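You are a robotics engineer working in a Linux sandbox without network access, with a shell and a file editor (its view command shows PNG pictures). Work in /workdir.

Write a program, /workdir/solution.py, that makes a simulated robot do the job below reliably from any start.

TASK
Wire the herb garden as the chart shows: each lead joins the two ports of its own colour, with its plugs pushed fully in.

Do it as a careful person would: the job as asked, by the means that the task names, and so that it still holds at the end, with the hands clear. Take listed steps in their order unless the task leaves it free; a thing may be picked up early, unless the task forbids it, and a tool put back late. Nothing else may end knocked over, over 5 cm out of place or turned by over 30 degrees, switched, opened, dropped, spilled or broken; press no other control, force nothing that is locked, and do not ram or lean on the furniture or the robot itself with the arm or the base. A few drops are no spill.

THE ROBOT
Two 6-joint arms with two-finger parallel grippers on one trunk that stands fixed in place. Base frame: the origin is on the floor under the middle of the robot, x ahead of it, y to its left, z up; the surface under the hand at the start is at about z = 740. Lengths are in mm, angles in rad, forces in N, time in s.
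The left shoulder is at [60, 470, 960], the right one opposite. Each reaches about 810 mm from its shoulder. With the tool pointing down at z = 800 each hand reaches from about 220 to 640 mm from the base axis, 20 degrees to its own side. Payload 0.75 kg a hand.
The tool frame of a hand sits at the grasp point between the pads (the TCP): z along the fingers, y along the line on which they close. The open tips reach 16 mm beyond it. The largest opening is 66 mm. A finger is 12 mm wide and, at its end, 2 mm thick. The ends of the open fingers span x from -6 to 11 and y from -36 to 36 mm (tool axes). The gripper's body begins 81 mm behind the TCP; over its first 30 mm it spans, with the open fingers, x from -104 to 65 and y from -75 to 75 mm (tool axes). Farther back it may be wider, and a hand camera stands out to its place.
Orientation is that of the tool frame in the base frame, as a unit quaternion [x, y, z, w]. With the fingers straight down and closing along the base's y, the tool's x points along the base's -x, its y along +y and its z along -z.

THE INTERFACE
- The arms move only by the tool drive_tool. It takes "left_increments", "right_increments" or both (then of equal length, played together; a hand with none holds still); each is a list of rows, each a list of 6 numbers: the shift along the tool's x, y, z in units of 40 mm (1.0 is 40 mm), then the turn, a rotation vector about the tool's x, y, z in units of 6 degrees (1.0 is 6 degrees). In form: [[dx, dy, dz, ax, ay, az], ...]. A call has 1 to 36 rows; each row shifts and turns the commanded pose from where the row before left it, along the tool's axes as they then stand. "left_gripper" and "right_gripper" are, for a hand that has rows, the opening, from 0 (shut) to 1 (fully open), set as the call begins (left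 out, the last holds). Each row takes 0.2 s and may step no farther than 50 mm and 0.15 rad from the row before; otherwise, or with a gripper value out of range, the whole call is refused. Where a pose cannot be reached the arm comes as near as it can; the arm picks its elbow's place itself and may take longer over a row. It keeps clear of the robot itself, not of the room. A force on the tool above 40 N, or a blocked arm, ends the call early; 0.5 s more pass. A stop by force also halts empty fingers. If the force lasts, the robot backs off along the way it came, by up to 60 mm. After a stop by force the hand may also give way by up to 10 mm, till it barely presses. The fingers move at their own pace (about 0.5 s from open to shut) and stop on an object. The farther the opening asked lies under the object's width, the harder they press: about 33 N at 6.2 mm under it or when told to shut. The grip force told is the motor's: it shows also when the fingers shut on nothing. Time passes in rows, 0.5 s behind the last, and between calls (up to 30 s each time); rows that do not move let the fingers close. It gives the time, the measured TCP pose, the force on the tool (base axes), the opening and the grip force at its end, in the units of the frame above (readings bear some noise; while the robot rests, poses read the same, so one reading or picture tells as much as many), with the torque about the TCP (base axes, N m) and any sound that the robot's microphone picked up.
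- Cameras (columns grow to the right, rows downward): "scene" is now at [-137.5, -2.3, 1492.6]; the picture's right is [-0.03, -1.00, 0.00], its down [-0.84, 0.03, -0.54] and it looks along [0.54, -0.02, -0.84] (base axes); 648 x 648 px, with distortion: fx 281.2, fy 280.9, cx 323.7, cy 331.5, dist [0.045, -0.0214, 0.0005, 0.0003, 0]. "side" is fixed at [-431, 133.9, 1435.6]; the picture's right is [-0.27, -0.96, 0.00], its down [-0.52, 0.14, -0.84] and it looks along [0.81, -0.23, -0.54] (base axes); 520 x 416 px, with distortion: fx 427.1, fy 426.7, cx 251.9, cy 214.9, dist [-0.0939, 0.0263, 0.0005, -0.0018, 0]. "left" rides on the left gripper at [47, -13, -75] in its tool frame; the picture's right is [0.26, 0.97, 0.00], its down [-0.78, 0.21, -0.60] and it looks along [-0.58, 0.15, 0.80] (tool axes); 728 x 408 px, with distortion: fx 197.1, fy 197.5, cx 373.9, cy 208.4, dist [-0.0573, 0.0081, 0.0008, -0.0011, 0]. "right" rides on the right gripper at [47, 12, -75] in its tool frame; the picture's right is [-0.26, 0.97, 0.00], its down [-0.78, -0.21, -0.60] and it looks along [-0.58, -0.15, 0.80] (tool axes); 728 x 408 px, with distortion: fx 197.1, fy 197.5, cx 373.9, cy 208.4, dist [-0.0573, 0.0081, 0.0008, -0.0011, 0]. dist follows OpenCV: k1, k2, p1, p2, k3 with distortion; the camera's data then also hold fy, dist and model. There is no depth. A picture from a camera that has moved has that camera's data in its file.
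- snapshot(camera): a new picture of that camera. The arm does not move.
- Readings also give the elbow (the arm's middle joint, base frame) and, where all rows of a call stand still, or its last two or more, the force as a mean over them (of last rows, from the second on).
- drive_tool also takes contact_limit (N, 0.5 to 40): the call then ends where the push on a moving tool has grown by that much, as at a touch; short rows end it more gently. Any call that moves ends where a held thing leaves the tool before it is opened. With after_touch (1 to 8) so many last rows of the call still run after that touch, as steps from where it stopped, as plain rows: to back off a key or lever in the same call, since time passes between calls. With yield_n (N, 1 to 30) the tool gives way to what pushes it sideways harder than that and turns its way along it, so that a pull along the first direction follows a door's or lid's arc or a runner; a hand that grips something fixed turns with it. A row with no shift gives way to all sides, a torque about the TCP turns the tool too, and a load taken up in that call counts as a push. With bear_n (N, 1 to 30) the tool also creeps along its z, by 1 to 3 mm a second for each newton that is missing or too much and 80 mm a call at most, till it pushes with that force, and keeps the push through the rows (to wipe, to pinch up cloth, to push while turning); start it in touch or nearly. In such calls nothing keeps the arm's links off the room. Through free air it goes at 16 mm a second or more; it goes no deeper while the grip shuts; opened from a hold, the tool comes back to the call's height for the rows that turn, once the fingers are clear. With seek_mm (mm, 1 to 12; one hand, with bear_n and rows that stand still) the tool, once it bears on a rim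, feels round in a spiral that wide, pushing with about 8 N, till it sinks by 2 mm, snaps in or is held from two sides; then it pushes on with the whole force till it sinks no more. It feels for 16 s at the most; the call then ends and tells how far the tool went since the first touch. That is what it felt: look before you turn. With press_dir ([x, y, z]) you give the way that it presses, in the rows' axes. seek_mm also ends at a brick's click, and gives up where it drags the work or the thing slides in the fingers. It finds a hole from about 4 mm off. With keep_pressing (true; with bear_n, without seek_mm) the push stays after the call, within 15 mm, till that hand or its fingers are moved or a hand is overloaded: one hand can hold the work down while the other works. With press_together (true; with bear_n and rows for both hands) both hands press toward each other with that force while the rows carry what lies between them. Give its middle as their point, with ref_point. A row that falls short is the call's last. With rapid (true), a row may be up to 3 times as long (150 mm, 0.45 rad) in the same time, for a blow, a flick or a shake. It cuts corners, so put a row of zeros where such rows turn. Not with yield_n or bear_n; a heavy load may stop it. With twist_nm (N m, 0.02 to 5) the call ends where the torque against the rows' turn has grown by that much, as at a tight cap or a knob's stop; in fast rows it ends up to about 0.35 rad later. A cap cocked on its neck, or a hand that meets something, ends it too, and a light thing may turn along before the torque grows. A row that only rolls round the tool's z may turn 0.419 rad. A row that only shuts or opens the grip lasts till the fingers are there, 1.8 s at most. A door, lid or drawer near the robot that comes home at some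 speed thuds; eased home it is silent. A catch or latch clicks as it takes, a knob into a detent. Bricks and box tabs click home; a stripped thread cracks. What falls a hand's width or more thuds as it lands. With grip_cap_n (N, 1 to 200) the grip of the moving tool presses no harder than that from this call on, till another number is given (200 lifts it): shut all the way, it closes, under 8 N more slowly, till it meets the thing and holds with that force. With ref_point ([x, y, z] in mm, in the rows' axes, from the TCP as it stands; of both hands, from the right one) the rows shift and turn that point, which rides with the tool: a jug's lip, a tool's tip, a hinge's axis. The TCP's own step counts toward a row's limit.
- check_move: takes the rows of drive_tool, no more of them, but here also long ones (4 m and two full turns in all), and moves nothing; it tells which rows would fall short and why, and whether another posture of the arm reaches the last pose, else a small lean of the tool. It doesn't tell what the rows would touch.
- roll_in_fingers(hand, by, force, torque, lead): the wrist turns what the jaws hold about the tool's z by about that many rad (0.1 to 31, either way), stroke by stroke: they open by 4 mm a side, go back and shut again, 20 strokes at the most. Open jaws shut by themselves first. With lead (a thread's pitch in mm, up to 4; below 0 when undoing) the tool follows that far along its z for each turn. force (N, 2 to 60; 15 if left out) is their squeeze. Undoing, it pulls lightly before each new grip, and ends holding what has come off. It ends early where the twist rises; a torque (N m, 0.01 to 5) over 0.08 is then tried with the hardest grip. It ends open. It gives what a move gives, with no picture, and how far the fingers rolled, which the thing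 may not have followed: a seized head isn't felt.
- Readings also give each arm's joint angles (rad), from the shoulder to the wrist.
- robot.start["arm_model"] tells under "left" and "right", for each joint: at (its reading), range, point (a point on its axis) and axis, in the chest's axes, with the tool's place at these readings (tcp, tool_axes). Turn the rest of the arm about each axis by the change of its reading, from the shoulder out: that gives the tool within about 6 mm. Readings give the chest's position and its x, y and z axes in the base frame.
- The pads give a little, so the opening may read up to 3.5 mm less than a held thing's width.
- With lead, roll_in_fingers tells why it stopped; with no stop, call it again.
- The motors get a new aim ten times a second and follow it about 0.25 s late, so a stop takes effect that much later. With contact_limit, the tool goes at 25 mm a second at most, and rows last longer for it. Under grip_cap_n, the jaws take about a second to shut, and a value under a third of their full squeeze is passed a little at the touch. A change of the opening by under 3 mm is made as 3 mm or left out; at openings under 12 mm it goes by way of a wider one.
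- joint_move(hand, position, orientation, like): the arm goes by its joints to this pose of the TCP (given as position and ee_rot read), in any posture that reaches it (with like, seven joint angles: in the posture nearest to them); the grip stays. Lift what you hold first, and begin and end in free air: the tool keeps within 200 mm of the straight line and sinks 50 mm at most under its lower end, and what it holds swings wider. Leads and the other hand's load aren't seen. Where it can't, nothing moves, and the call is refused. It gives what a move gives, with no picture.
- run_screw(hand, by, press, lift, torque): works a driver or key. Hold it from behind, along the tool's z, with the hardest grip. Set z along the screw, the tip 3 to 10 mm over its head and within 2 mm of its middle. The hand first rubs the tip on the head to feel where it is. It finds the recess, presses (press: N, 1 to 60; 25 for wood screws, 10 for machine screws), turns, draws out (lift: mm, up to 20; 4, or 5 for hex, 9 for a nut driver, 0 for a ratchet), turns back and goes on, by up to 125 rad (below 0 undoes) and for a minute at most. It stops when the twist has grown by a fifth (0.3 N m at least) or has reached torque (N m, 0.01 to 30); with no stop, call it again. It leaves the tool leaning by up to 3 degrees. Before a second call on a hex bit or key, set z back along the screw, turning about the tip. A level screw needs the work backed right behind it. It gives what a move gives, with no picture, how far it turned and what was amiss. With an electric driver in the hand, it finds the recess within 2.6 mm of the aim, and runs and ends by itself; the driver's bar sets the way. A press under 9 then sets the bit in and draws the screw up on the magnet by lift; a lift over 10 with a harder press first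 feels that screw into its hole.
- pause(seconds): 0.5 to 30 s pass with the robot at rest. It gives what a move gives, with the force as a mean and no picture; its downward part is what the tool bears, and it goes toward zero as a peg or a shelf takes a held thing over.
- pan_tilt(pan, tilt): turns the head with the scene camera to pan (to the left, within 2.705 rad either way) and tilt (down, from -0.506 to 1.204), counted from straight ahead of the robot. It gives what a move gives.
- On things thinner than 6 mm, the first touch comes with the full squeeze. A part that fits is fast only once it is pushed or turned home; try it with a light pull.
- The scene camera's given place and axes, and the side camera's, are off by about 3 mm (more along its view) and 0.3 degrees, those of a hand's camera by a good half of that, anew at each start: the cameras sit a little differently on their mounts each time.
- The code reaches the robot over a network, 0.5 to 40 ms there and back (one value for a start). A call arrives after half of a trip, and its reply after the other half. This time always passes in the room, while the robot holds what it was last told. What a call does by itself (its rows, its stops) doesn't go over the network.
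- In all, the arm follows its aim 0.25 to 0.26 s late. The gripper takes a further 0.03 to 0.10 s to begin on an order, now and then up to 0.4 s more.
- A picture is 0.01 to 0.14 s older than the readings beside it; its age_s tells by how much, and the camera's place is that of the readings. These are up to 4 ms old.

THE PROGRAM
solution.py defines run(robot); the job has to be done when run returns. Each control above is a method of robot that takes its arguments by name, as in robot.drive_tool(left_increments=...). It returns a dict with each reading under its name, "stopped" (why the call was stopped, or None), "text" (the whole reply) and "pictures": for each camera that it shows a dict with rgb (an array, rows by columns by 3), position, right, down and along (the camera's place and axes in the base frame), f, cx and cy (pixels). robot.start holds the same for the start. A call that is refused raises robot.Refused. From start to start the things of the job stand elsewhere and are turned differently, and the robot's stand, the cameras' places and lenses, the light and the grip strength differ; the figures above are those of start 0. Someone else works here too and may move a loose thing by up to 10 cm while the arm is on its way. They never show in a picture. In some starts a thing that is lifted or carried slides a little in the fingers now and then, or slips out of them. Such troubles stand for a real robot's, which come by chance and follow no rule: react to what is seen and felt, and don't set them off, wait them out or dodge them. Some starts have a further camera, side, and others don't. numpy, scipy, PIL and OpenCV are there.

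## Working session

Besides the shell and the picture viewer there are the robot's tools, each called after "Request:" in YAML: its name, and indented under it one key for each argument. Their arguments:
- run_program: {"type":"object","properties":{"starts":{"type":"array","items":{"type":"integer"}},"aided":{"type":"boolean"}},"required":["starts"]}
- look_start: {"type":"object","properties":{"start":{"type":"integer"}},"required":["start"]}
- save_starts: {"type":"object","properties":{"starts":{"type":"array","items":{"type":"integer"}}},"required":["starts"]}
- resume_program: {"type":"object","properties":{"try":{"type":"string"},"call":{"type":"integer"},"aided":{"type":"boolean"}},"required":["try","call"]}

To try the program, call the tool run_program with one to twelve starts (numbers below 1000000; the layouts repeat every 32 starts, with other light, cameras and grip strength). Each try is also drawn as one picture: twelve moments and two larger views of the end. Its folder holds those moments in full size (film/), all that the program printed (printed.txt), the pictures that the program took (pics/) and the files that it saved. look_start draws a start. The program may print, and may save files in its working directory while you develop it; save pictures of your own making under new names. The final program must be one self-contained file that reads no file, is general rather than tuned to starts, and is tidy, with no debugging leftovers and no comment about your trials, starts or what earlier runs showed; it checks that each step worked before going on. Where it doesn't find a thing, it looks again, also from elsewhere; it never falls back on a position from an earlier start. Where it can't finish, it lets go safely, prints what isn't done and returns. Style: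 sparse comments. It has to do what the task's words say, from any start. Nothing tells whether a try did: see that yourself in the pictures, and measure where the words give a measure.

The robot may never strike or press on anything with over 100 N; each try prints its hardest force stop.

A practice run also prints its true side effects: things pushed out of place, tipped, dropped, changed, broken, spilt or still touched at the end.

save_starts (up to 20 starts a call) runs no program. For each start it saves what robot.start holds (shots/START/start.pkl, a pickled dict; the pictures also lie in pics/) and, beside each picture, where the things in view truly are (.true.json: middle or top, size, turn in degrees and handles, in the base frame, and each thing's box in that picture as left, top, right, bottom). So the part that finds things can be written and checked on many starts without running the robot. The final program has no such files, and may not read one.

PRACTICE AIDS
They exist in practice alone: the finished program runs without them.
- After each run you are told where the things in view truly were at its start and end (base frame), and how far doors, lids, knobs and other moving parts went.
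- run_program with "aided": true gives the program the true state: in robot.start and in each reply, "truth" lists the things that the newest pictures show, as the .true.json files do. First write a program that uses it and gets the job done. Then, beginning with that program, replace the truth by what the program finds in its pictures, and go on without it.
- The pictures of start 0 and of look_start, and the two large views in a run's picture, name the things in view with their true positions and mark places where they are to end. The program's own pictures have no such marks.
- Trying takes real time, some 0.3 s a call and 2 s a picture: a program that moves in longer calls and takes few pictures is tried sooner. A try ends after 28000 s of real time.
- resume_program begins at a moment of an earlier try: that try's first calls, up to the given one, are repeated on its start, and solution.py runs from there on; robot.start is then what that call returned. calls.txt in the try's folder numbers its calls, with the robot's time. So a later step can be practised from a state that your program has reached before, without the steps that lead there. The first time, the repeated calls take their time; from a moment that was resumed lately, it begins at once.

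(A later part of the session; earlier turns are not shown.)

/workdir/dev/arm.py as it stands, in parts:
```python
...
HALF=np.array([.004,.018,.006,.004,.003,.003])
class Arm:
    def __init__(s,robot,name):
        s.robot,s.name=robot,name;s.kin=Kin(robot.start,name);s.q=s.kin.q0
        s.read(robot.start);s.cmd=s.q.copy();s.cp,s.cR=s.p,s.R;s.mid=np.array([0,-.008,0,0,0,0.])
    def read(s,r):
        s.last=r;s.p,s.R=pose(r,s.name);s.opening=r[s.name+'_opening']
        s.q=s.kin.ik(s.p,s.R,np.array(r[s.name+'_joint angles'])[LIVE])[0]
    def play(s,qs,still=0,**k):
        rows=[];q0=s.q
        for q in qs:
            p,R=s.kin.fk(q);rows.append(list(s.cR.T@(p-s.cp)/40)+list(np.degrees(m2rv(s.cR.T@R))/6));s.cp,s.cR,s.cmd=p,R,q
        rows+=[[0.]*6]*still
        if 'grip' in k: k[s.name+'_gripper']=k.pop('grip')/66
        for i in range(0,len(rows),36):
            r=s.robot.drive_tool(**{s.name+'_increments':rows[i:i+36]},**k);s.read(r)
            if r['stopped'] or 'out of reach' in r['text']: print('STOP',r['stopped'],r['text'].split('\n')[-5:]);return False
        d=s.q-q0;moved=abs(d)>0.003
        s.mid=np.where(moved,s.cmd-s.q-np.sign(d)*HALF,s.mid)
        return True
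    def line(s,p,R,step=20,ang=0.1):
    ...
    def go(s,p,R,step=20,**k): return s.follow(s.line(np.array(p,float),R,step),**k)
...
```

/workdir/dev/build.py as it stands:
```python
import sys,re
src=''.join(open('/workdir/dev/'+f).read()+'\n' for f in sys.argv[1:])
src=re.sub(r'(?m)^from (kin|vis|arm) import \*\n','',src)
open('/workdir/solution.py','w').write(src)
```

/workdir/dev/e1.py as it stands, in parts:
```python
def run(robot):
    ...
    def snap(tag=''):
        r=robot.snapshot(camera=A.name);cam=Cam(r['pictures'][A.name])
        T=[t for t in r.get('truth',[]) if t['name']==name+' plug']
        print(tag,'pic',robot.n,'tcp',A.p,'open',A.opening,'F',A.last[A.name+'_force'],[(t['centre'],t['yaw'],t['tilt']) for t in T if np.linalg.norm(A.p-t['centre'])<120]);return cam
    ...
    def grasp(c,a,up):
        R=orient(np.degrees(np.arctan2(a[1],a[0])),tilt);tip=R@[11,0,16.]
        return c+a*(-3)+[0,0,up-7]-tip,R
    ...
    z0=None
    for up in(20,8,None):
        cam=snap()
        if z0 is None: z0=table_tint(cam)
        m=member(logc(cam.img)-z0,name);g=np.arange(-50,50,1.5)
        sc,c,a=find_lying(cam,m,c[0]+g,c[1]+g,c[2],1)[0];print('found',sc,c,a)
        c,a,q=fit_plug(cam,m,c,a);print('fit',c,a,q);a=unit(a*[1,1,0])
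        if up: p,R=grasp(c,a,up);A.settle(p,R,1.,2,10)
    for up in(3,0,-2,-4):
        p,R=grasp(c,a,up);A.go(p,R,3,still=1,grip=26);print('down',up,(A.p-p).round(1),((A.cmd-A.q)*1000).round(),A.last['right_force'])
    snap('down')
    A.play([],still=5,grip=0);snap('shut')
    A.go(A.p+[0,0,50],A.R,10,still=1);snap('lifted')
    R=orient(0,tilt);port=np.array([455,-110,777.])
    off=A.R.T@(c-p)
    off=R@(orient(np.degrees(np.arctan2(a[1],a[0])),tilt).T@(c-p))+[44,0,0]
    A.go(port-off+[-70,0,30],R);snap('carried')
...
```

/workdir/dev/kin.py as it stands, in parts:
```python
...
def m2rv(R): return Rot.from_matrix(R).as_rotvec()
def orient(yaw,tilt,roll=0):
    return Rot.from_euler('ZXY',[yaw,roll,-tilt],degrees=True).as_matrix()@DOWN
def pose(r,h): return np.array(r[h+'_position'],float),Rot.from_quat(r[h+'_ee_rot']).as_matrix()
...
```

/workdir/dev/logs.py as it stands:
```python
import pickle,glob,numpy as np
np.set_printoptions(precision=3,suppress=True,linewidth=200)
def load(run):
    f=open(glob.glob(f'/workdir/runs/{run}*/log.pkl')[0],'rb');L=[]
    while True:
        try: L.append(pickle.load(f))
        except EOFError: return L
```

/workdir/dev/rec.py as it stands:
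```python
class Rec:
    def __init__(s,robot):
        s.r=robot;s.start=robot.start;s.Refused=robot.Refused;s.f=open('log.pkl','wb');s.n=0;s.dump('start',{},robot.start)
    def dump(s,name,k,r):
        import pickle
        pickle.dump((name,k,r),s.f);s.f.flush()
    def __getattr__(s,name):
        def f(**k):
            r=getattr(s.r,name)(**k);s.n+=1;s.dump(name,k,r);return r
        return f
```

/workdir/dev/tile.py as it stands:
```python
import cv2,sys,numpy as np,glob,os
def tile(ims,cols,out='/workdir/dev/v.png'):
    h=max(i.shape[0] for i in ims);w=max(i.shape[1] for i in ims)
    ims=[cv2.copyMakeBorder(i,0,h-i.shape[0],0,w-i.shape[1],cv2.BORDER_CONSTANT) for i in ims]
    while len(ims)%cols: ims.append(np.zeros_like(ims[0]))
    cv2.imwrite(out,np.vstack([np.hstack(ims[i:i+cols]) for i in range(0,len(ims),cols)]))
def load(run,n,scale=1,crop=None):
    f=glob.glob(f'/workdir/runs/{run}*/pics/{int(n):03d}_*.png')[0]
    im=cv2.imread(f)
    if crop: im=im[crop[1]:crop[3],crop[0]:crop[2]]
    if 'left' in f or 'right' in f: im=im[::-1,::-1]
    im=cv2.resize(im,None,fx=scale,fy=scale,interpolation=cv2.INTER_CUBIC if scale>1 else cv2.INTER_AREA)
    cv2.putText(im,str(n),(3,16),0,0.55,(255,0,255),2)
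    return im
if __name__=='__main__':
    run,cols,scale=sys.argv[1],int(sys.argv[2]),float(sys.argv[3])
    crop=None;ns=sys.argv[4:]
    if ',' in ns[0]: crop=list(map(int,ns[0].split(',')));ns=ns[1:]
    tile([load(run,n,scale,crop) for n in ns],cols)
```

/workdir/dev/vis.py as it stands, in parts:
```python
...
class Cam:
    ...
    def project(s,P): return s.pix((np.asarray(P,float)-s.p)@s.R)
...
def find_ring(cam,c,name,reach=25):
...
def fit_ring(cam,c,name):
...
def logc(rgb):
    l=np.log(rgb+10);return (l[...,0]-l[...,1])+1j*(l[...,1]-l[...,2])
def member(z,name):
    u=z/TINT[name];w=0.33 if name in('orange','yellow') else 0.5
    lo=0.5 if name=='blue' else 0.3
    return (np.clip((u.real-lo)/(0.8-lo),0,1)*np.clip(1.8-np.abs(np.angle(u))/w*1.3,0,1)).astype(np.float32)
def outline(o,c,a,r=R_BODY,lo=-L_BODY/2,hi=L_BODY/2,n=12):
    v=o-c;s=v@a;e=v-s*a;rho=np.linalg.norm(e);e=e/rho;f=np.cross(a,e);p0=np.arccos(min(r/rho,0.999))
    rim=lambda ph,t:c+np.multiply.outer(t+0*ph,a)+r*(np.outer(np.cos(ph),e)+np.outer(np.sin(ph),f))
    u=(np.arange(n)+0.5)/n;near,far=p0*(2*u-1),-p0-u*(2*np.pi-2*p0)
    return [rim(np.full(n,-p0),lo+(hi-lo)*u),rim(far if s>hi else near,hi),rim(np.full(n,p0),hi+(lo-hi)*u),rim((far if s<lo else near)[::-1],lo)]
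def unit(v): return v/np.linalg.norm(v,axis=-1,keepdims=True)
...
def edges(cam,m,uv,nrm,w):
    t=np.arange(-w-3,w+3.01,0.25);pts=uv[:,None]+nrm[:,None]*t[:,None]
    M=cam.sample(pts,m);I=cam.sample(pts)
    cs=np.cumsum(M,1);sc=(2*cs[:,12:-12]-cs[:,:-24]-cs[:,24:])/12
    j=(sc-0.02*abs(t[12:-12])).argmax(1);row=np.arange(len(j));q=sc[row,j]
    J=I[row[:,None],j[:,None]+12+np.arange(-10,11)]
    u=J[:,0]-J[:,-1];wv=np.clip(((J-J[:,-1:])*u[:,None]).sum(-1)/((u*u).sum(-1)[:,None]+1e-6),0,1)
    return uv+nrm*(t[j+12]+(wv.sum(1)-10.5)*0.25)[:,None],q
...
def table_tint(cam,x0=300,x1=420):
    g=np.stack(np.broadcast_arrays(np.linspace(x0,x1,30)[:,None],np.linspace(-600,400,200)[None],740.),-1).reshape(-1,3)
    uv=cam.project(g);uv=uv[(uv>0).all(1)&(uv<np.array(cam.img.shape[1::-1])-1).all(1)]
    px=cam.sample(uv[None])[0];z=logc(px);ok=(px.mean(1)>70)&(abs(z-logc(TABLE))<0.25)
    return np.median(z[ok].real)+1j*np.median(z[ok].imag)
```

Request:
run_program:
  starts: [0]

```text
start 0: the program ran to its end; ended at 187 s after 179 calls; force stops 0; side effects: none; picture: runs/007_start0/film.png
truly, at the start (base frame, mm): red lead middle [387.0, -70.0, 743.0]; red plug middle [376.0, 230.0, 747.0], turned 1.0 degrees; red plug middle [385.0, -369.0, 747.0], turned 175.0 degrees; yellow lead middle [341.0, -231.0, 745.0]; yellow plug middle [426.0, -44.0, 747.0], turned 142.0 degrees; yellow plug middle [332.0, -440.0, 747.0], turned 7.0 degrees; green lead middle [332.0, -101.0, 745.0]; green plug middle [339.0, 96.0, 747.0], turned 10.0 degrees; green plug middle [311.0, -297.0, 747.0], turned -178.0 degrees; blue lead middle [329.0, -175.0, 743.0]; blue plug middle [286.0, 108.0, 747.0], turned 8.0 degrees; blue plug middle [377.0,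 -458.0, 747.0], turned -172.0 degrees; orange lead middle [250.0, -66.0, 743.0]; orange plug middle [253.0, 250.0, 747.0], turned 0.0 degrees; orange plug middle [245.0, -382.0, 747.0], turned 179.0 degrees
truly, at the end (base frame, mm): red lead middle [387.0, -70.0, 743.0]; red plug middle [376.0, 230.0, 747.0], turned 1.0 degrees; red plug middle [385.0, -369.0, 747.0], turned 175.0 degrees; yellow lead middle [341.0, -231.0, 745.0]; yellow plug middle [426.0, -44.0, 747.0], turned 142.0 degrees; yellow plug middle [332.0, -440.0, 747.0], turned 7.0 degrees; green lead middle [332.0, -101.0, 745.0]; green plug middle [339.0, 96.0, 747.0], turned 10.0 degrees; green plug middle [311.0, -297.0, 747.0], turned -178.0 degrees; blue lead middle [329.0, -175.0, 743.0]; blue plug middle [286.0, 108.0, 747.0], turned 8.0 degrees; blue plug middle [377.0, -458.0, 747.0], turned -172.0 degrees; orange lead middle [250.0, -66.0, 743.0]; orange plug middle [253.0, 250.0, 747.0], turned 0.0 degrees; orange plug middle [245.0, -382.0, 747.0], turned 179.0 degrees; wiring chart middle [690.0, 299.0, 865.0], turned -61.0 degrees
0 2:2.2 4:2.0 6:2.0 8:2.2 10:2.4 12:4.4 10:4.6 8:4.9 6:4.9 4:3.3 2:2.0 0:-0.3 -2:-2.7 -4:-4.9 -6:-5.3 -8:-7.0 -6:-6.7 -4:-6.9 -2:-6.5 0:-6.4 2:-4.7 4:-3.5
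1 6:-1.4 12:4.4 18:10.1 24:15.9 30:21.0 36:27.1 30:27.3 24:26.7 18:26.3 12:26.5 6:26.5 0:25.6 -6:24.8 -12:19.3 -18:11.1 -24:7.3 -18:7.8 -12:8.3 -6:6.7 0:5.6 6:6.3 12:6.0
2 3:3.2 6:4.2 9:7.0 12:13.0 15:14.9 18:14.0 15:14.7 12:14.1 9:15.0 6:13.4 3:7.5 0:6.5 -3:0.1 -6:-0.5 -9:-7.5 -12:-10.0 -9:-9.9 -6:-10.2 -3:-7.2 0:-2.1 3:2.4 6:7.1
4 3:7.3 6:12.6 9:12.8 12:12.6 15:12.7 18:22.6 15:23.0 12:22.1 9:22.5 6:20.0 3:17.2 0:17.4 -3:5.5 -6:2.9 -9:4.5 -12:0.3 -9:0.1 -6:0.3 -3:-1.4 0:2.4 3:4.2 6:12.9
1 [2, 16, 4, 2, 2, 2] [0.29 0.51 0.75] [0.69 0.93 1.86] [1.3 2.2 5.7]
4 [2, 16, 4, 2, 2, 2] [0.28 0.41 1.29] [0.73 1.51 2.11] [1.8 4.6 5.2]
4 [3, 18, 6, 4, 3, 3] [0.01 0.19 0.14] [0.55 0.94 0.57] [1.1 2.3 1.6]
```

```bash
cd /workdir/dev; cat >> vis.py <<'E'
def in_tool(cam,p,R):
    import copy
    c=copy.copy(cam);c.p=R.T@(cam.p-p);c.R=R.T@cam.R;return c
def held_geo(x): return x[:3],np.array([-np.cos(x[3]/30),0,np.sin(x[3]/30)])
def fit_held(cam,m,x,sig=(20,20,20,20),show=None):
    from scipy.optimize import least_squares
    side=np.sign(cam.p[1]);x0=x.copy()
    def P3(x): return outline(cam.p,*held_geo(x),n=20)
    for w in(5,3,2,2):
        S=P3(x);P=np.vstack(S);c,a=held_geo(x);t=(P-c)@a;lat=(P-c)[:,1]*side
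        S=[cam.project(v) for v in S];uv=np.vstack(S);N=unit(np.vstack([np.gradient(v,axis=0) for v in S])[:,::-1]*[1,-1])
        N*=np.sign(((uv-uv.mean(0))*N).sum(1))[:,None]
        E,q=edges(cam,m,uv,N,w);ok=(q>0.4)&~((lat>2)&(t>-8))&~((t<-13)&(abs(lat)<4.5))
        if ok.sum()<16: return None
        o=least_squares(lambda x:np.r_[((cam.project(np.vstack(P3(x)))-E)*N).sum(1)[ok],(x-x0)/sig],x,loss='soft_l1',f_scale=0.3);x=o.x
    if show is not None: show+=[E[ok]]
    return x,(abs(o.fun[:-4])<0.7).sum(),np.median(abs(o.fun[:-4]))
E
cat > a9.py <<'E'
from logs import *;from vis import *;from tile import tile
L=load('006');ims=[];z0=None
for i,(n,k,r) in enumerate(L):
    if n=='drive_tool': last=r
    if n=='snapshot' and k['camera']=='right':
        cam=Cam(r['pictures']['right'])
        if z0 is None: z0=table_tint(cam)
        if i<16: continue
        p,R=pose(last,'right');tc=in_tool(cam,p,R);m=member(logc(cam.img)-z0,'red');sh=[]
        x,n,e=fit_held(tc,m,np.array([4,0,10,15.]),show=sh);c,a=held_geo(x)
        print(i,x[:3].round(2),np.degrees(x[3]/30).round(1),n,e.round(2),'tip',(c+44*a).round(2),'world c',(p+R@(c+10*a)).round(1),(R@a).round(3))
        s=7;im=cv2.resize(cam.img.astype(np.uint8)[...,::-1],None,fx=s,fy=s,interpolation=cv2.INTER_CUBIC);im=(255*(im/255.)**0.7).astype(np.uint8)
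        for v in outline(tc.p,c,a)+outline(tc.p,c,a,2.75,14,44):
            for u in tc.project(v): cv2.circle(im,(int(u[0]*s+3),int(u[1]*s+3)),1,(255,0,255),-1)
        for u in sh[0]: cv2.circle(im,(int(u[0]*s+3),int(u[1]*s+3)),1,(0,255,0),-1)
        ims.append(im[135*s:235*s,345*s:410*s][::-1,::-1])
tile([ims[i] for i in(0,1,3,5)],4)
E
python3 a9.py
```

```text
16 [ 6.58 -3.19 14.76] 28.7 35 0.24 tip [-32.01  -3.19  35.9 ] world c [ 377.  -368.3  804.6] [-0.111 -0.994  0.022]
18 [ 6.32 -2.61 15.33] 26.1 39 0.3 tip [-33.19  -2.61  34.7 ] world c [ 346.4 -112.3  795.5] [0.999 0.014 0.049]
23 [ 6.5  -3.21 15.62] 26.6 38 0.32 tip [-32.85  -3.21  35.31] world c [ 381.2 -112.4  769.1] [0.998 0.    0.062]
28 [ 6.8  -3.19 15.27] 27.3 32 0.23 tip [-32.29  -3.19  35.47] world c [ 401.1 -113.2  768. ] [0.999 0.003 0.045]
33 [ 6.49 -2.99 14.9 ] 26.5 41 0.18 tip [-32.9   -2.99  34.51] world c [ 412.4 -112.5  770.4] [ 0.998 -0.     0.07 ]
38 [ 6.46 -3.06 15.51] 26.0 43 0.17 tip [-33.1   -3.06  34.78] world c [ 418.2 -112.2  769.8] [0.997 0.002 0.075]
```

View /workdir/dev/v.png

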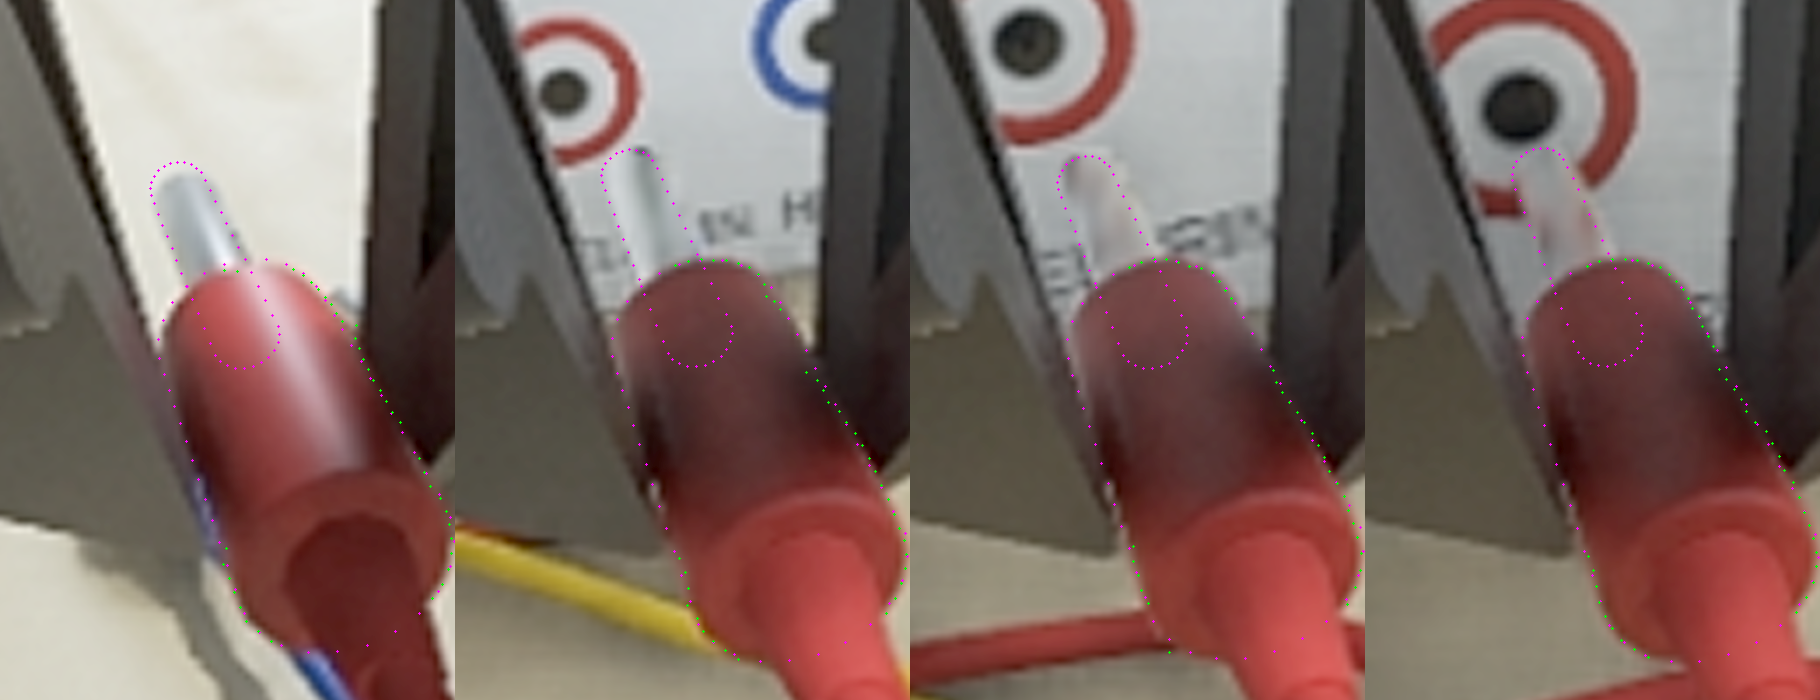

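```bash
cd /workdir/dev; python3 - <<'E'
s=open('e1.py').read()
i=s.index("    for up in(3,0,-2,-4):")
s=s[:i]+'''    for up in(5,3,1,-1,-3):
        p,R=grasp(c,a,up);A.go(p,R,2,grip=26);print('down',up,(A.p-p).round(1),((A.cmd-A.q)*1000).round(),A.last['right_force'])
        if A.p[2]-p[2]>1.8: break
    A.play([A.q+A.mid0*1+np.array([0,-.01,0,0,0,0])],still=1)
    A.play([],still=5,grip=0);snap('shut')
    A.go(A.p+[0,0,50],A.R,10,still=1)
    R=orient(0,tilt-2);port=np.array([457,-111,778.]);x=np.array([6,-3,14,14.])
    def look(tag):
        nonlocal x,port
        cam=snap(tag);x,n,e=fit_held(in_tool(cam,A.p,A.R),member(logc(cam.img)-z0,name),x);c,a=held_geo(x);tip=c+44*a
        v,c1=find_ring(cam,port,name,8);f=fit_ring(cam,c1,name) if c1 is not None else None
        if f and len(f[1])>38: port=f[0]
        print('   held',x[:3].round(1),np.degrees(x[3]/30).round(1),n,'tip',tip.round(1),'ring',f and (f[0].round(1),len(f[1])),'tip-port',(A.p+A.R@tip-port).round(1));return tip
    tip=np.array([-33,-3,35.])
    A.go(port-R@tip+[-60,0,20],R);A.go(port-R@tip+[-30,0,0],R);tip=look('far')
    for d in[(0,3),(0,-3),(3,0),(-3,0),(0,1.5),(0,-1.5),(1.5,0),(0,0)]:
        aim=lambda g:port-R@tip+[-g,*d]
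        A.go(aim(20),R,5);A.go(aim(10),R,3);tip=look(str(d))
        o=[]
        for g in(4,1,-2,-5,-8):
            A.go(aim(g),R,1.5);o.append('%s F%.0f'%((A.p+A.R@tip-port).round(1),A.last['right_force'][0]))
        print('  ',' '.join(o));look('in')
        if d!=(0,0): A.go(aim(8),R,3)
    for g in range(-11,-52,-4):
        ok=A.go(aim(g),R,2);print(g,(A.p+A.R@tip-port).round(1),np.degrees(m2rv(A.R@R.T)).round(1),((A.cmd-A.q)*1000).round(),A.last['right_force'],A.last['text'].split('\\n')[-1][:60])
        if not ok or A.last['right_force'][0]<-32: break
    look('home')
    A.play([A.q+A.mid0],still=1);A.play([],still=3,grip=26);snap('open');A.go(A.p+[-10,0,40],A.R);snap('away')
'''
open('e1.py','w').write(s)
s=open('arm.py').read()
s=s.replace("s.mid=np.array([0,-.008,0,0,0,0.])","s.mid=np.array([0,-.008,0,.005,-.004,0.]);s.mid0=s.mid.copy()")
s=s.replace("        s.mid=np.where(moved,s.cmd-s.q-np.sign(d)*HALF,s.mid)\n","")
s=s.replace("r['text'].split('\\n')[-5:]);return False","r['stopped']);s.cmd,s.cp,s.cR=s.q,s.p,s.R;return False").replace("print('STOP',r['stopped'],r['stopped'])","print('STOP',r['stopped'])")
open('arm.py','w').write(s)
E
python3 build.py kin.py vis.py arm.py rec.py e1.py
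```

```text
(no output)
```

Request:
run_program:
  starts: [0]
  aided: true

```text
start 0: the program ran to its end; ended at 110 s after 110 calls; force stops 1, the hardest at 40 N; side effects: none; picture: runs/008_start0/film.png
truly, at the start (base frame, mm): red lead middle [387.0, -70.0, 743.0]; red plug middle [376.0, 230.0, 747.0], turned 1.0 degrees; red plug middle [385.0, -369.0, 747.0], turned 175.0 degrees; yellow lead middle [341.0, -231.0, 745.0]; yellow plug middle [426.0, -44.0, 747.0], turned 142.0 degrees; yellow plug middle [332.0, -440.0, 747.0], turned 7.0 degrees; green lead middle [332.0, -101.0, 745.0]; green plug middle [339.0, 96.0, 747.0], turned 10.0 degrees; green plug middle [311.0, -297.0, 747.0], turned -178.0 degrees; blue lead middle [329.0, -175.0, 743.0]; blue plug middle [286.0, 108.0, 747.0], turned 8.0 degrees; blue plug middle [377.0, -458.0, 747.0], turned -172.0 degrees; orange lead middle [250.0, -66.0, 743.0]; orange plug middle [253.0, 250.0, 747.0], turned 0.0 degrees; orange plug middle [245.0, -382.0, 747.0], turned 179.0 degrees
truly, at the end (base frame, mm): red lead middle [370.0, -8.0, 755.0]; red plug middle [368.0, 255.0, 747.0], turned -13.0 degrees; red plug middle [439.0, -108.0, 782.0], turned -90.0 degrees; yellow lead middle [344.0, -231.0, 745.0]; yellow plug middle [426.0, -40.0, 747.0], turned -44.0 degrees; yellow plug middle [330.0, -440.0, 747.0], turned -175.0 degrees; green lead middle [330.0, -100.0, 745.0]; green plug middle [342.0, 99.0, 747.0], turned -176.0 degrees; green plug middle [312.0, -298.0, 747.0], turned -1.0 degrees; blue lead middle [329.0, -175.0, 743.0]; blue plug middle [286.0, 108.0, 747.0], turned 8.0 degrees; blue plug middle [377.0, -459.0, 747.0], turned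 -172.0 degrees; orange lead middle [250.0, -66.0, 743.0]; orange plug middle [253.0, 250.0, 747.0], turned 0.0 degrees; orange plug middle [245.0, -382.0, 747.0], turned 179.0 degrees
  -3.1  36.6] ring (array([ 456.7, -112.3,  777.2]), 27) tip-port [ 9.9 -0.2 -1.1]
(1.5, 0) pic 82 tcp [ 400.7 -109.4  794. ] open 12.5 F [-7.6, -9.8, 4.5] [([412.0, -108.0, 783.0], -95.0, 91)]
   held [ 5.  -2.7 15.9] 27.6 41 tip [-34.   -2.7  36.3] ring (array([ 456.4, -111.7,  777.5]), 31) tip-port [-8.3 -0.4  0.1]
   [-2.5 -0.9 -0.1] F-8 [-0.2  1.5  0.8] F-7 [ 2.4  1.3 -0.5] F-10 [ 5.4  0.3 -1.1] F-6 [ 7.6 -0.  -0.7] F-10
in pic 88 tcp [ 416.6 -108.9  793.3] open 12.5 F [-9.5, -10.6, 2.4] [([428.0, -108.0, 782.0], -94.0, 91)]
   held [ 5.1 -2.8 15.6] 27.8 39 tip [-33.8  -2.8  36.2] ring None tip-port [ 7.4 -0.1 -0.7]
(0, 0) pic 92 tcp [ 400.2 -112.2  794.3] open 12.5 F [-8.2, -9.8, 4.8] [([412.0, -111.0, 783.0], -97.0, 91)]
   held [ 5.1 -2.8 15.5] 28.0 38 tip [-33.8  -2.8  36.2] ring (array([ 456. , -111.9,  777.8]), 24) tip-port [-8.9 -3.4  0.7]
   [-3.1 -1.9  0.7] F-8 [ 0.5 -1.9  0.5] F-8 [ 1.8 -0.4  0.6] F-8 [ 4.   0.  -0.7] F-10 [ 7.6  0.  -0.6] F-10
in pic 98 tcp [ 416.7 -108.9  793.2] open 12.5 F [-10.5, -10.0, 1.5] [([428.0, -108.0, 782.0], -95.0, 91)]
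   held [ 5.1 -2.8 15.9] 27.8 38 tip [-33.9  -2.8  36.4] ring None tip-port [ 7.7  0.  -0.8]
-11 [10.1  0.  -0.7] [-0.2 -0.  -0.1] [ -7.   8.  -5.  12. -11.  -7.] [-10.1, -11.1, 2.4] head pan, tilt: [-0.033, 1.002]
-15 [12.7  0.3 -1. ] [-0.2  0.1 -0.2] [ -9.   8.  -6.   9. -13. -10.] [-13.3, -12.1, 5.1] head pan, tilt: [-0.033, 1.002]
-19 [16.6  0.3 -0.8] [-0.2  0.1 -0.2] [ -9.   9.  -7.   9. -13. -10.] [-13.0, -13.4, 4.9] head pan, tilt: [-0.033, 1.002]
-23 [17.5  0.3 -1.2] [-0.3  0.3 -0.3] [-14.  12. -11.   5. -17. -13.] [-17.5, -13.4, 8.5] head pan, tilt: [-0.033, 1.002]
-27 [18.2  0.5 -1.3] [-0.4  0.7 -0.4] [-19.  15. -15.  -3. -22. -11.] [-26.8, -20.4, 11.6] head pan, tilt: [-0.033, 1.002]
STOP stopped in row 7 (right hand): the force on the tool passed its limit at 40 N (the readings are from after the stop); the commanded pose is now the measured one
-31 [18.4  0.3 -1.5] [-1.1  1.  -0.4] [0. 0. 0. 0. 0. 0.] [0.1, 1.8, 3.4] stopped in row 7 (right hand): the force on the tool passed 
home pic 105 tcp [ 427.9 -108.1  793.1] open 12.5 F [0.1, 1.8, 3.4] [([439.0, -107.0, 782.0], -95.0, 91)]
   held [ 5.  -3.  16.1] 26.5 40 tip [-34.4  -3.   35.7] ring None tip-port [18.7  0.1 -0.8]
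open pic 108 tcp [ 428.  -108.2  793.2] open 25.6 F [1.4, 0.6, -0.6] [([439.0, -108.0, 782.0], -90.0, 90)]
away pic 110 tcp [ 417.6 -106.7  832.3] open 25.6 F [9.0, 11.8, -7.7] [([439.0, -108.0, 782.0], -90.0, 90)]
```

```bash
cd /workdir; tail -n +10 runs/008_start0/printed.txt | sed 's/  */ /g;s/\[ /[/g' | cut -c1-200 | head -42
```

```text
 settle [1.8 1.8 0.4] [0.3 -0.3 -0.2] [4. 10. 0. 6. -0. -4.]
 pic 9 tcp [386. -356.7 763.5] open 35.8 F [-8.9, -6.8, 4.0] [([385.0, -369.0, 747.0], 175.0, 90)]
found 1.2798162 [383.05026877 -364.01649339 742.75127703] [-0.08323692 -0.99652979 0. ]
fit [384.62033415 -359.17976341 743.7695048 ] [-0.10299593 -0.99458163 -0.01411458] 0.8125
down 5 [1.6 1.3 1.2] [-3. 12. -1. 4. -1. 3.] [-9.6, -5.4, 4.0]
down 3 [2. 1.6 1.6] [4. 14. 9. 0. -5. -2.] [1.6, 0.0, 4.6]
down 1 [1.6 1.4 2.6] [3. 16. 10. -0. -10. -4.] [0.2, 0.6, 6.1]
shut pic 15 tcp [386.1 -355.8 759.7] open 12.8 F [3.3, 1.9, -2.0] [([383.0, -368.0, 747.0], 172.0, 90)]
far pic 19 tcp [383.3 -109.3 794.8] open 12.8 F [-8.0, -9.1, 5.3] [([395.0, -109.0, 783.0], -85.0, 89)]
 held [4.8 -2.9 16.2] 29.6 37 tip [-33.5 -2.9 37.9] ring (array([457.7, -111.7, 777. ]), 36) tip-port [-26.3 -1.7 -0.9]
(0, 3) pic 22 tcp [400.8 -110.9 798.8] open 12.8 F [-8.3, -9.3, 4.3] [([413.0, -110.0, 787.0], -85.0, 89)]
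 held [4.6 -3.2 16.2] 28.5 39 tip [-34. -3.2 37.2] ring None tip-port [-8.7 -3.6 4.1]
 [-2.7 -1.7 3.3] F-8 [-0.1 -1.1 2.8] F-11 [0.9 -0.7 1.3] F-11 [1.8 -0.3 0.4] F-13 [5.5 -0.4 0.1] F-11
in pic 28 tcp [415.1 -108.3 795.1] open 12.5 F [-10.8, -11.0, 1.3] [([427.0, -108.0, 783.0], -78.0, 88)]
 held [5. -3. 16.2] 29.5 37 tip [-33.3 -3. 37.8] ring None tip-port [5.2 -0.2 -0.8]
(0, -3) pic 32 tcp [400.6 -108.1 790.9] open 12.5 F [-8.2, -10.5, 3.5] [([413.0, -107.0, 779.0], -82.0, 89)]
 held [4.7 -2.9 16.8] 29.5 37 tip [-33.6 -2.9 38.5] ring (array([456.3, -111.9, 777.3]), 38) tip-port [-8.6 -0.1 -5. ]
 [-2.1 -1.3 -2.7] F-8 [0.7 -1.2 -3.5] F-8 [1.5 0.2 -2.6] F-13 [1.6 0.3 -3.1] F-18 [1.7 0.5 -4.7] F-17
in pic 38 tcp [411.2 -107. 792. ] open 12.8 F [-17.4, -9.5, 10.6] [([423.0, -106.0, 781.0], -92.0, 90)]
 held [4.7 -2.8 16.1] 26.4 39 tip [-34.7 -2.8 35.6] ring (array([457.5, -111.9, 776.8]), 32) tip-port [1.4 0.6 -1.6]
(3, 0) pic 42 tcp [401.6 -105.6 795.3] open 12.8 F [-8.7, -10.0, 4.0] [([413.0, -105.0, 784.0], -96.0, 91)]
 held [5. -3.1 15.9] 26.9 45 tip [-34.3 -3.1 35.8] ring (array([456. , -111.8, 777.8]), 41) tip-port [-7.3 3.1 2.1]
 [-2. 1.6 0.5] F-7 [0.6 1.3 -0.3] F-8 [3. 1.1 -0.4] F-11 [7. 0.7 -0.4] F-9 [9.5 0.5 -0.4] F-12
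in pic 48 tcp [418.5 -107.8 792.9] open 12.5 F [-11.5, -13.3, 5.4] [([430.0, -107.0, 782.0], -97.0, 91)]
 held [4.9 -2.8 15.9] 26.8 42 tip [-34.4 -2.8 35.8] ring (array([456.8, -111.9, 777. ]), 28) tip-port [9.6 0.7 -0.4]
(-3, 0) pic 52 tcp [400.6 -112.4 792.8] open 12.5 F [-7.9, -10.0, 3.2] [([412.0, -112.0, 781.0], -97.0, 91)]
 held [4.9 -3.3 15.8] 27.1 44 tip [-34.3 -3.3 35.8] ring (array([455.7, -112. , 777.8]), 26) tip-port [-8.3 -4.2 -0.4]
 [-2.7 -4.1 -0.2] F-8 [0.5 -4.3 -0.2] F-9 [0.4 -2.8 -1.1] F-11 [4.3 -0.3 -0.1] F-10 [5.2 -0.3 -0.2] F-10
in pic 58 tcp [414. -109.1 793. ] open 12.5 F [-10.3, -9.0, 3.1] [([426.0, -108.0, 782.0], -97.0, 91)]
 held [4.8 -2.9 16.1] 26.6 36 tip [-34.6 -2.9 35.9] ring None tip-port [5.4 0.1 -0.1]
(0, 1.5) pic 62 tcp [400. -110. 794.9] open 12.5 F [-8.1, -10.9, 3.2] [([412.0, -109.0, 784.0], -98.0, 91)]
 held [4.8 -3. 15.5] 27.8 42 tip [-34.1 -3. 36. ] ring (array([456.2, -111.8, 777.7]), 27) tip-port [-8.9 -1.6 1.6]
 [-2.6 -2.8 1.6] F-8 [0.2 -3.1 2.1] F-9 [1.3 -1.3 1. ] F-10 [3. -0. -0.1] F-11 [5.3 -0.2 -0.6] F-9
in pic 68 tcp [414.2 -109.2 793. ] open 12.5 F [-9.2, -7.1, 2.9] [([426.0, -108.0, 782.0], -95.0, 91)]
 held [4.9 -2.7 15.5] 27.3 39 tip [-34.2 -2.7 35.7] ring None tip-port [5.2 0.1 -0.3]
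(0, -1.5) pic 72 tcp [400.5 -110.5 792.5] open 12.5 F [-7.7, -11.2, 4.3] [([412.0, -109.0, 781.0], -97.0, 91)]
 held [5.1 -3.1 15.7] 27.7 41 tip [-33.9 -3.1 36.2] ring (array([456.6, -112. , 777.3]), 30) tip-port [-8.5 -1.8 -1.1]
 [-2.9 -1.5 -1.2] F-8 [0.2 -1.6 -1. ] F-8 [2.8 -0.7 -0.6] F-9 [5. -0.2 -0.5] F-9 [9.3 -0.1 -0.9] F-9
in pic 78 tcp [418.3 -108.7 792.7] open 12.5 F [-9.0, -11.9, 4.1] [([430.0, -108.0, 781.0], -96.0, 91)]
 held [4.6 -3.1 16.2] 27.7 40 tip [-34.3 -3.1 36.6] ring (array([456.7, -112.3, 777.2]), 27) tip-port [9.9 -0.2 -1.1]
(1.5, 0) pic 82 tcp [400.7 -109.4 794. ] open 12.5 F [-7.6, -9.8, 4.5] [([412.0, -108.0, 783.0], -95.0, 91)]
 held [5. -2.7 15.9] 27.6 41 tip [-34. -2.7 36.3] ring (array([456.4, -111.7, 777.5]), 31) tip-port [-8.3 -0.4 0.1]
```

```bash
cd /workdir; f=$(ls runs/008_start0/pics/*right.png | xargs -n1 basename | cut -c1-3 | tail -3); python3 dev/tile.py 008 3 3 280,40,480,250 $f; grep -c . runs/008_start0/calls.txt; sed -n '98,110p' runs/008_start0/calls.txt | tr '\n' ';'
```

```text
110
98 97.5 s snapshot;99 98.4 s drive_tool;100 99.6 s drive_tool;101 100.9 s drive_tool;102 102.2 s drive_tool;103 103.7 s drive_tool;104 105.8 s drive_tool;105 105.8 s snapshot;106 106.8 s drive_tool;107 108.5 s drive_tool;108 108.6 s snapshot;109 109.7 s drive_tool;110 109.7 s snapshot;
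```

View /workdir/dev/v.png

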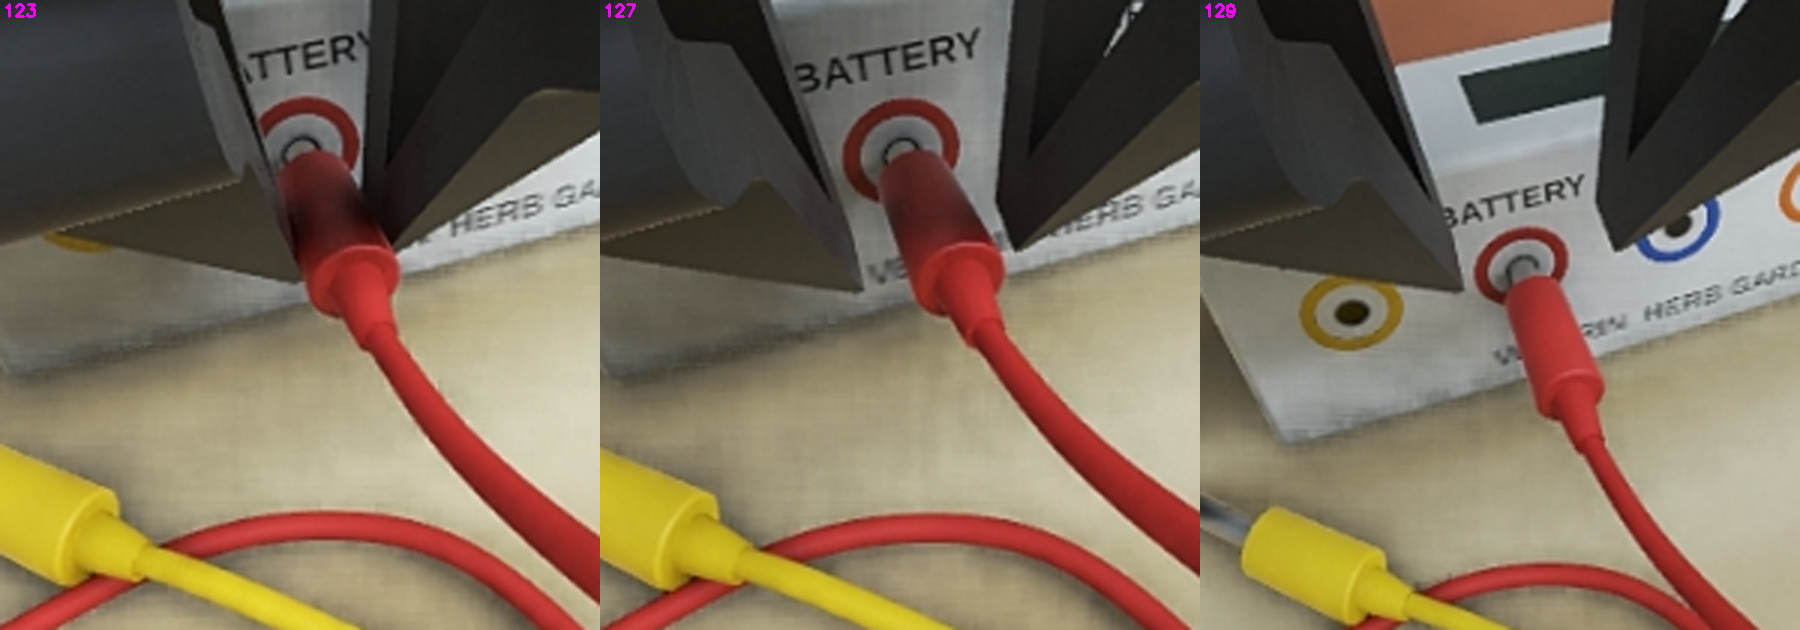

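```bash
cd /workdir/dev; cat > e3.py <<'E'
def run(robot):
    print(list(robot.start))
    r=robot.start
    def show(tag,r):
        T=[t for t in robot.snapshot(camera='right').get('truth',[]) if t['name']=='red plug' and t['centre'][1]<0]
        print(tag,r['right_position'],r['right_ee_rot'],r.get('right_mean force',r['right_force']),[(t['centre'],t['yaw'],t['tilt']) for t in T],[l for l in r['text'].split('\n') if not l.startswith(('left','right_','chest','head','time','right joints'))])
    show('start',r);p,R=pose(r,'right');d=list(R.T@[1.,0,0])
    for f in(8,14,20,25,30):
        r=robot.drive_tool(right_increments=[[0]*6]*12,bear_n=f,press_dir=d);show('bear %d'%f,r)
    for i in range(7):
        p,R=pose(r,'right');d=R.T@[-1.,0,0]
        r=robot.drive_tool(right_increments=[list(d*1.5/40)+[0,0,0]]*2+[[0]*6]*2);show('pull',r)
E
python3 build.py kin.py e3.py
```

```text
(no output)
```

Request:
resume_program:
  try: "008_start0"
  call: 100
  aided: true

```text
start 0: the program ran to its end; ended at 119 s after 25 calls; force stops 3, the hardest at 40 N; side effects: hg red lead b is still touched; picture: runs/009_start0/film.png
truly, at the start (base frame, mm): red lead middle [387.0, -70.0, 743.0]; red plug middle [376.0, 230.0, 747.0], turned 1.0 degrees; red plug middle [385.0, -369.0, 747.0], turned 175.0 degrees; yellow lead middle [341.0, -231.0, 745.0]; yellow plug middle [426.0, -44.0, 747.0], turned 142.0 degrees; yellow plug middle [332.0, -440.0, 747.0], turned 7.0 degrees; green lead middle [332.0, -101.0, 745.0]; green plug middle [339.0, 96.0, 747.0], turned 10.0 degrees; green plug middle [311.0, -297.0, 747.0], turned -178.0 degrees; blue lead middle [329.0, -175.0, 743.0]; blue plug middle [286.0, 108.0, 747.0], turned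 8.0 degrees; blue plug middle [377.0, -458.0, 747.0], turned -172.0 degrees; orange lead middle [250.0, -66.0, 743.0]; orange plug middle [253.0, 250.0, 747.0], turned 0.0 degrees; orange plug middle [245.0, -382.0, 747.0], turned 179.0 degrees
truly, at the end (base frame, mm): red lead middle [366.0, -7.0, 752.0]; red plug middle [368.0, 255.0, 747.0], turned -13.0 degrees; red plug middle [421.0, -108.0, 778.0], turned -117.0 degrees; yellow lead middle [344.0, -231.0, 745.0]; yellow plug middle [426.0, -40.0, 747.0], turned -42.0 degrees; yellow plug middle [330.0, -440.0, 747.0], turned -175.0 degrees; green lead middle [330.0, -100.0, 745.0]; green plug middle [342.0, 99.0, 747.0], turned -176.0 degrees; green plug middle [312.0, -298.0, 747.0], turned -1.0 degrees; blue lead middle [329.0, -175.0, 743.0]; blue plug middle [286.0, 108.0, 747.0], turned 8.0 degrees; blue plug middle [377.0, -459.0, 747.0], turned -172.0 degrees; orange lead middle [250.0, -66.0, 743.0]; orange plug middle [253.0, 250.0, 747.0], turned 0.0 degrees; orange plug middle [245.0, -382.0, 747.0], turned 179.0 degrees
'head pan, tilt', 'truth', 'pictures', 'arm_model']
start [421.9, -108.6, 792.8] [0.001, 0.971, -0.002, 0.241] [-13.4, -12.8, 4.3] [([434.0, -108.0, 782.0], -95.0, 91)] []
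bear 8 [426.6, -108.4, 793.1] [0.002, 0.971, -0.003, 0.238] [-16.0, -13.02, 7.17] [([438.0, -108.0, 782.0], -94.0, 91)] []
bear 14 [427.3, -108.1, 793.0] [0.004, 0.972, -0.002, 0.237] [-24.06, -18.46, 11.14] [([439.0, -107.0, 782.0], -94.0, 91)] []
bear 20 [427.2, -108.1, 793.0] [0.003, 0.972, -0.007, 0.235] [-26.66, -20.56, 12.44] [([439.0, -107.0, 782.0], -95.0, 91)] ['stops so far: 1, the hardest at 40 N', 'stopped in row 4 (right hand): the force on the tool passed its limit at 40 N (the readings are from after the stop); the commanded pose is now the measured one']
bear 25 [428.3, -108.3, 793.1] [0.003, 0.973, -0.013, 0.228] [-13.47, -11.61, 4.72] [([440.0, -107.0, 782.0], -95.0, 91)] ['stops so far: 2, the hardest at 40 N', 'stopped in row 4 (right hand): the force on the tool passed its limit at 40 N (the readings are from after the stop); the commanded pose is now the measured one']
bear 30 [429.5, -107.9, 793.0] [0.002, 0.975, -0.02, 0.22] [-14.14, -11.31, 5.28] [([440.0, -107.0, 782.0], -96.0, 91)] ['stops so far: 3, the hardest at 40 N', 'stopped in row 5 (right hand): the force on the tool passed its limit at 40 N (the readings are from after the stop); the commanded pose is now the measured one']
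pull [429.4, -108.1, 792.9] [0.0, 0.975, -0.019, 0.223] [7.22, 9.87, 3.32] [([440.0, -108.0, 782.0], -97.0, 91)] ['stops so far: 3, the hardest at 40 N']
pull [429.3, -108.2, 792.9] [0.0, 0.974, -0.019, 0.224] [10.99, 10.52, 0.5] [([440.0, -108.0, 782.0], -98.0, 91)] ['stops so far: 3, the hardest at 40 N']
pull [428.7, -108.6, 793.0] [-0.002, 0.974, -0.018, 0.227] [17.98, 16.22, -3.42] [([440.0, -108.0, 781.0], -98.0, 91)] ['stops so far: 3, the hardest at 40 N']
pull [425.8, -108.6, 792.7] [0.0, 0.974, -0.018, 0.227] [16.99, 13.64, -3.49] [([437.0, -108.0, 782.0], -95.0, 91)] ['stops so far: 3, the hardest at 40 N']
pull [421.2, -108.4, 792.8] [-0.001, 0.974, -0.017, 0.226] [13.12, 11.63, -2.13] [([433.0, -108.0, 781.0], -95.0, 91)] ['stops so far: 3, the hardest at 40 N']
pull [416.5, -108.3, 791.5] [0.002, 0.975, -0.018, 0.223] [10.2, 9.51, -2.21] [([428.0, -108.0, 781.0], -107.0, 93)] ['stops so far: 3, the hardest at 40 N']
pull [410.1, -108.7, 788.6] [0.0, 0.975, -0.021, 0.22] [7.38, 8.74, -4.04] [([421.0, -108.0, 778.0], -117.0, 94)] ['stops so far: 3, the hardest at 40 N']
```

```bash
cd /workdir/dev; python3 - <<'E'
s=open('e3.py').read()
s=s[:s.index("    for f in(8,")]+'''    r=robot.drive_tool(right_increments=[[0]*6]*12,bear_n=10,press_dir=d);show('bear',r)
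    for step in(10,14,18):
        p,R=pose(r,'right');d=R.T@[1.,-0.1,0]
        r=robot.drive_tool(right_increments=[list(d*step/40)+[0,0,0]]+[[0]*6]*2);show('hit %d'%step,r)
    r=robot.drive_tool(right_increments=[[0]*6]*3,right_gripper=0.45);show('open',r)
'''
s=s.replace("    print(list(robot.start))\n","")
open('e3.py','w').write(s)
E
python3 build.py kin.py e3.py
```

```text
(no output)
```

Request:
resume_program:
  try: "008_start0"
  call: 100
  aided: true

```text
start 0: the program ran to its end; ended at 108 s after 11 calls; force stops 2, the hardest at 41 N; side effects: none; picture: runs/010_start0/film.png
truly, at the start (base frame, mm): red lead middle [387.0, -70.0, 743.0]; red plug middle [376.0, 230.0, 747.0], turned 1.0 degrees; red plug middle [385.0, -369.0, 747.0], turned 175.0 degrees; yellow lead middle [341.0, -231.0, 745.0]; yellow plug middle [426.0, -44.0, 747.0], turned 142.0 degrees; yellow plug middle [332.0, -440.0, 747.0], turned 7.0 degrees; green lead middle [332.0, -101.0, 745.0]; green plug middle [339.0, 96.0, 747.0], turned 10.0 degrees; green plug middle [311.0, -297.0, 747.0], turned -178.0 degrees; blue lead middle [329.0, -175.0, 743.0]; blue plug middle [286.0, 108.0, 747.0], turned 8.0 degrees; blue plug middle [377.0, -458.0, 747.0], turned -172.0 degrees; orange lead middle [250.0, -66.0, 743.0]; orange plug middle [253.0, 250.0, 747.0], turned 0.0 degrees; orange plug middle [245.0, -382.0, 747.0], turned 179.0 degrees
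truly, at the end (base frame, mm): red lead middle [370.0, -8.0, 755.0]; red plug middle [368.0, 255.0, 747.0], turned -13.0 degrees; red plug middle [441.0, -108.0, 782.0], turned -92.0 degrees; yellow lead middle [344.0, -231.0, 745.0]; yellow plug middle [426.0, -40.0, 747.0], turned -44.0 degrees; yellow plug middle [330.0, -440.0, 747.0], turned -175.0 degrees; green lead middle [330.0, -100.0, 745.0]; green plug middle [342.0, 99.0, 747.0], turned -176.0 degrees; green plug middle [312.0, -298.0, 747.0], turned -1.0 degrees; blue lead middle [329.0, -175.0, 743.0]; blue plug middle [286.0, 108.0, 747.0], turned 8.0 degrees; blue plug middle [377.0, -459.0, 747.0], turned -172.0 degrees; orange lead middle [250.0, -66.0, 743.0]; orange plug middle [253.0, 250.0, 747.0], turned 0.0 degrees; orange plug middle [245.0, -382.0, 747.0], turned 179.0 degrees
start [421.9, -108.6, 792.8] [0.001, 0.971, -0.002, 0.241] [-13.4, -12.8, 4.3] [([434.0, -108.0, 782.0], -95.0, 91)] []
bear [426.7, -108.3, 793.1] [0.004, 0.971, -0.003, 0.238] [-18.12, -14.36, 8.27] [([438.0, -108.0, 782.0], -94.0, 91)] []
hit 10 [427.2, -108.1, 792.9] [0.003, 0.972, -0.006, 0.233] [-31.22, -21.56, 13.73] [([439.0, -107.0, 782.0], -97.0, 91)] ['stops so far: 1, the hardest at 40 N', 'stopped in row 3 (right hand): the force on the tool passed its limit at 40 N (the readings are from after the stop); the commanded pose is now the measured one']
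hit 14 [427.8, -108.1, 793.0] [0.002, 0.974, -0.008, 0.227] [-25.93, -20.23, 8.05] [([439.0, -107.0, 782.0], -93.0, 90)] ['stops so far: 1, the hardest at 40 N']
hit 18 [432.0, -108.9, 791.6] [0.001, 0.974, -0.013, 0.225] [9.4, 10.3, 0.7] [([441.0, -108.0, 781.0], -98.0, 91)] ['stops so far: 2, the hardest at 41 N', 'stopped in row 2 (right hand): the force on the tool passed its limit at 41 N (the readings are from after the stop); the commanded pose is now the measured one']
open [432.1, -108.9, 791.7] [0.001, 0.974, -0.013, 0.226] [1.0, 0.87, 0.48] [([441.0, -108.0, 782.0], -92.0, 90)] ['stops so far: 2, the hardest at 41 N']
```

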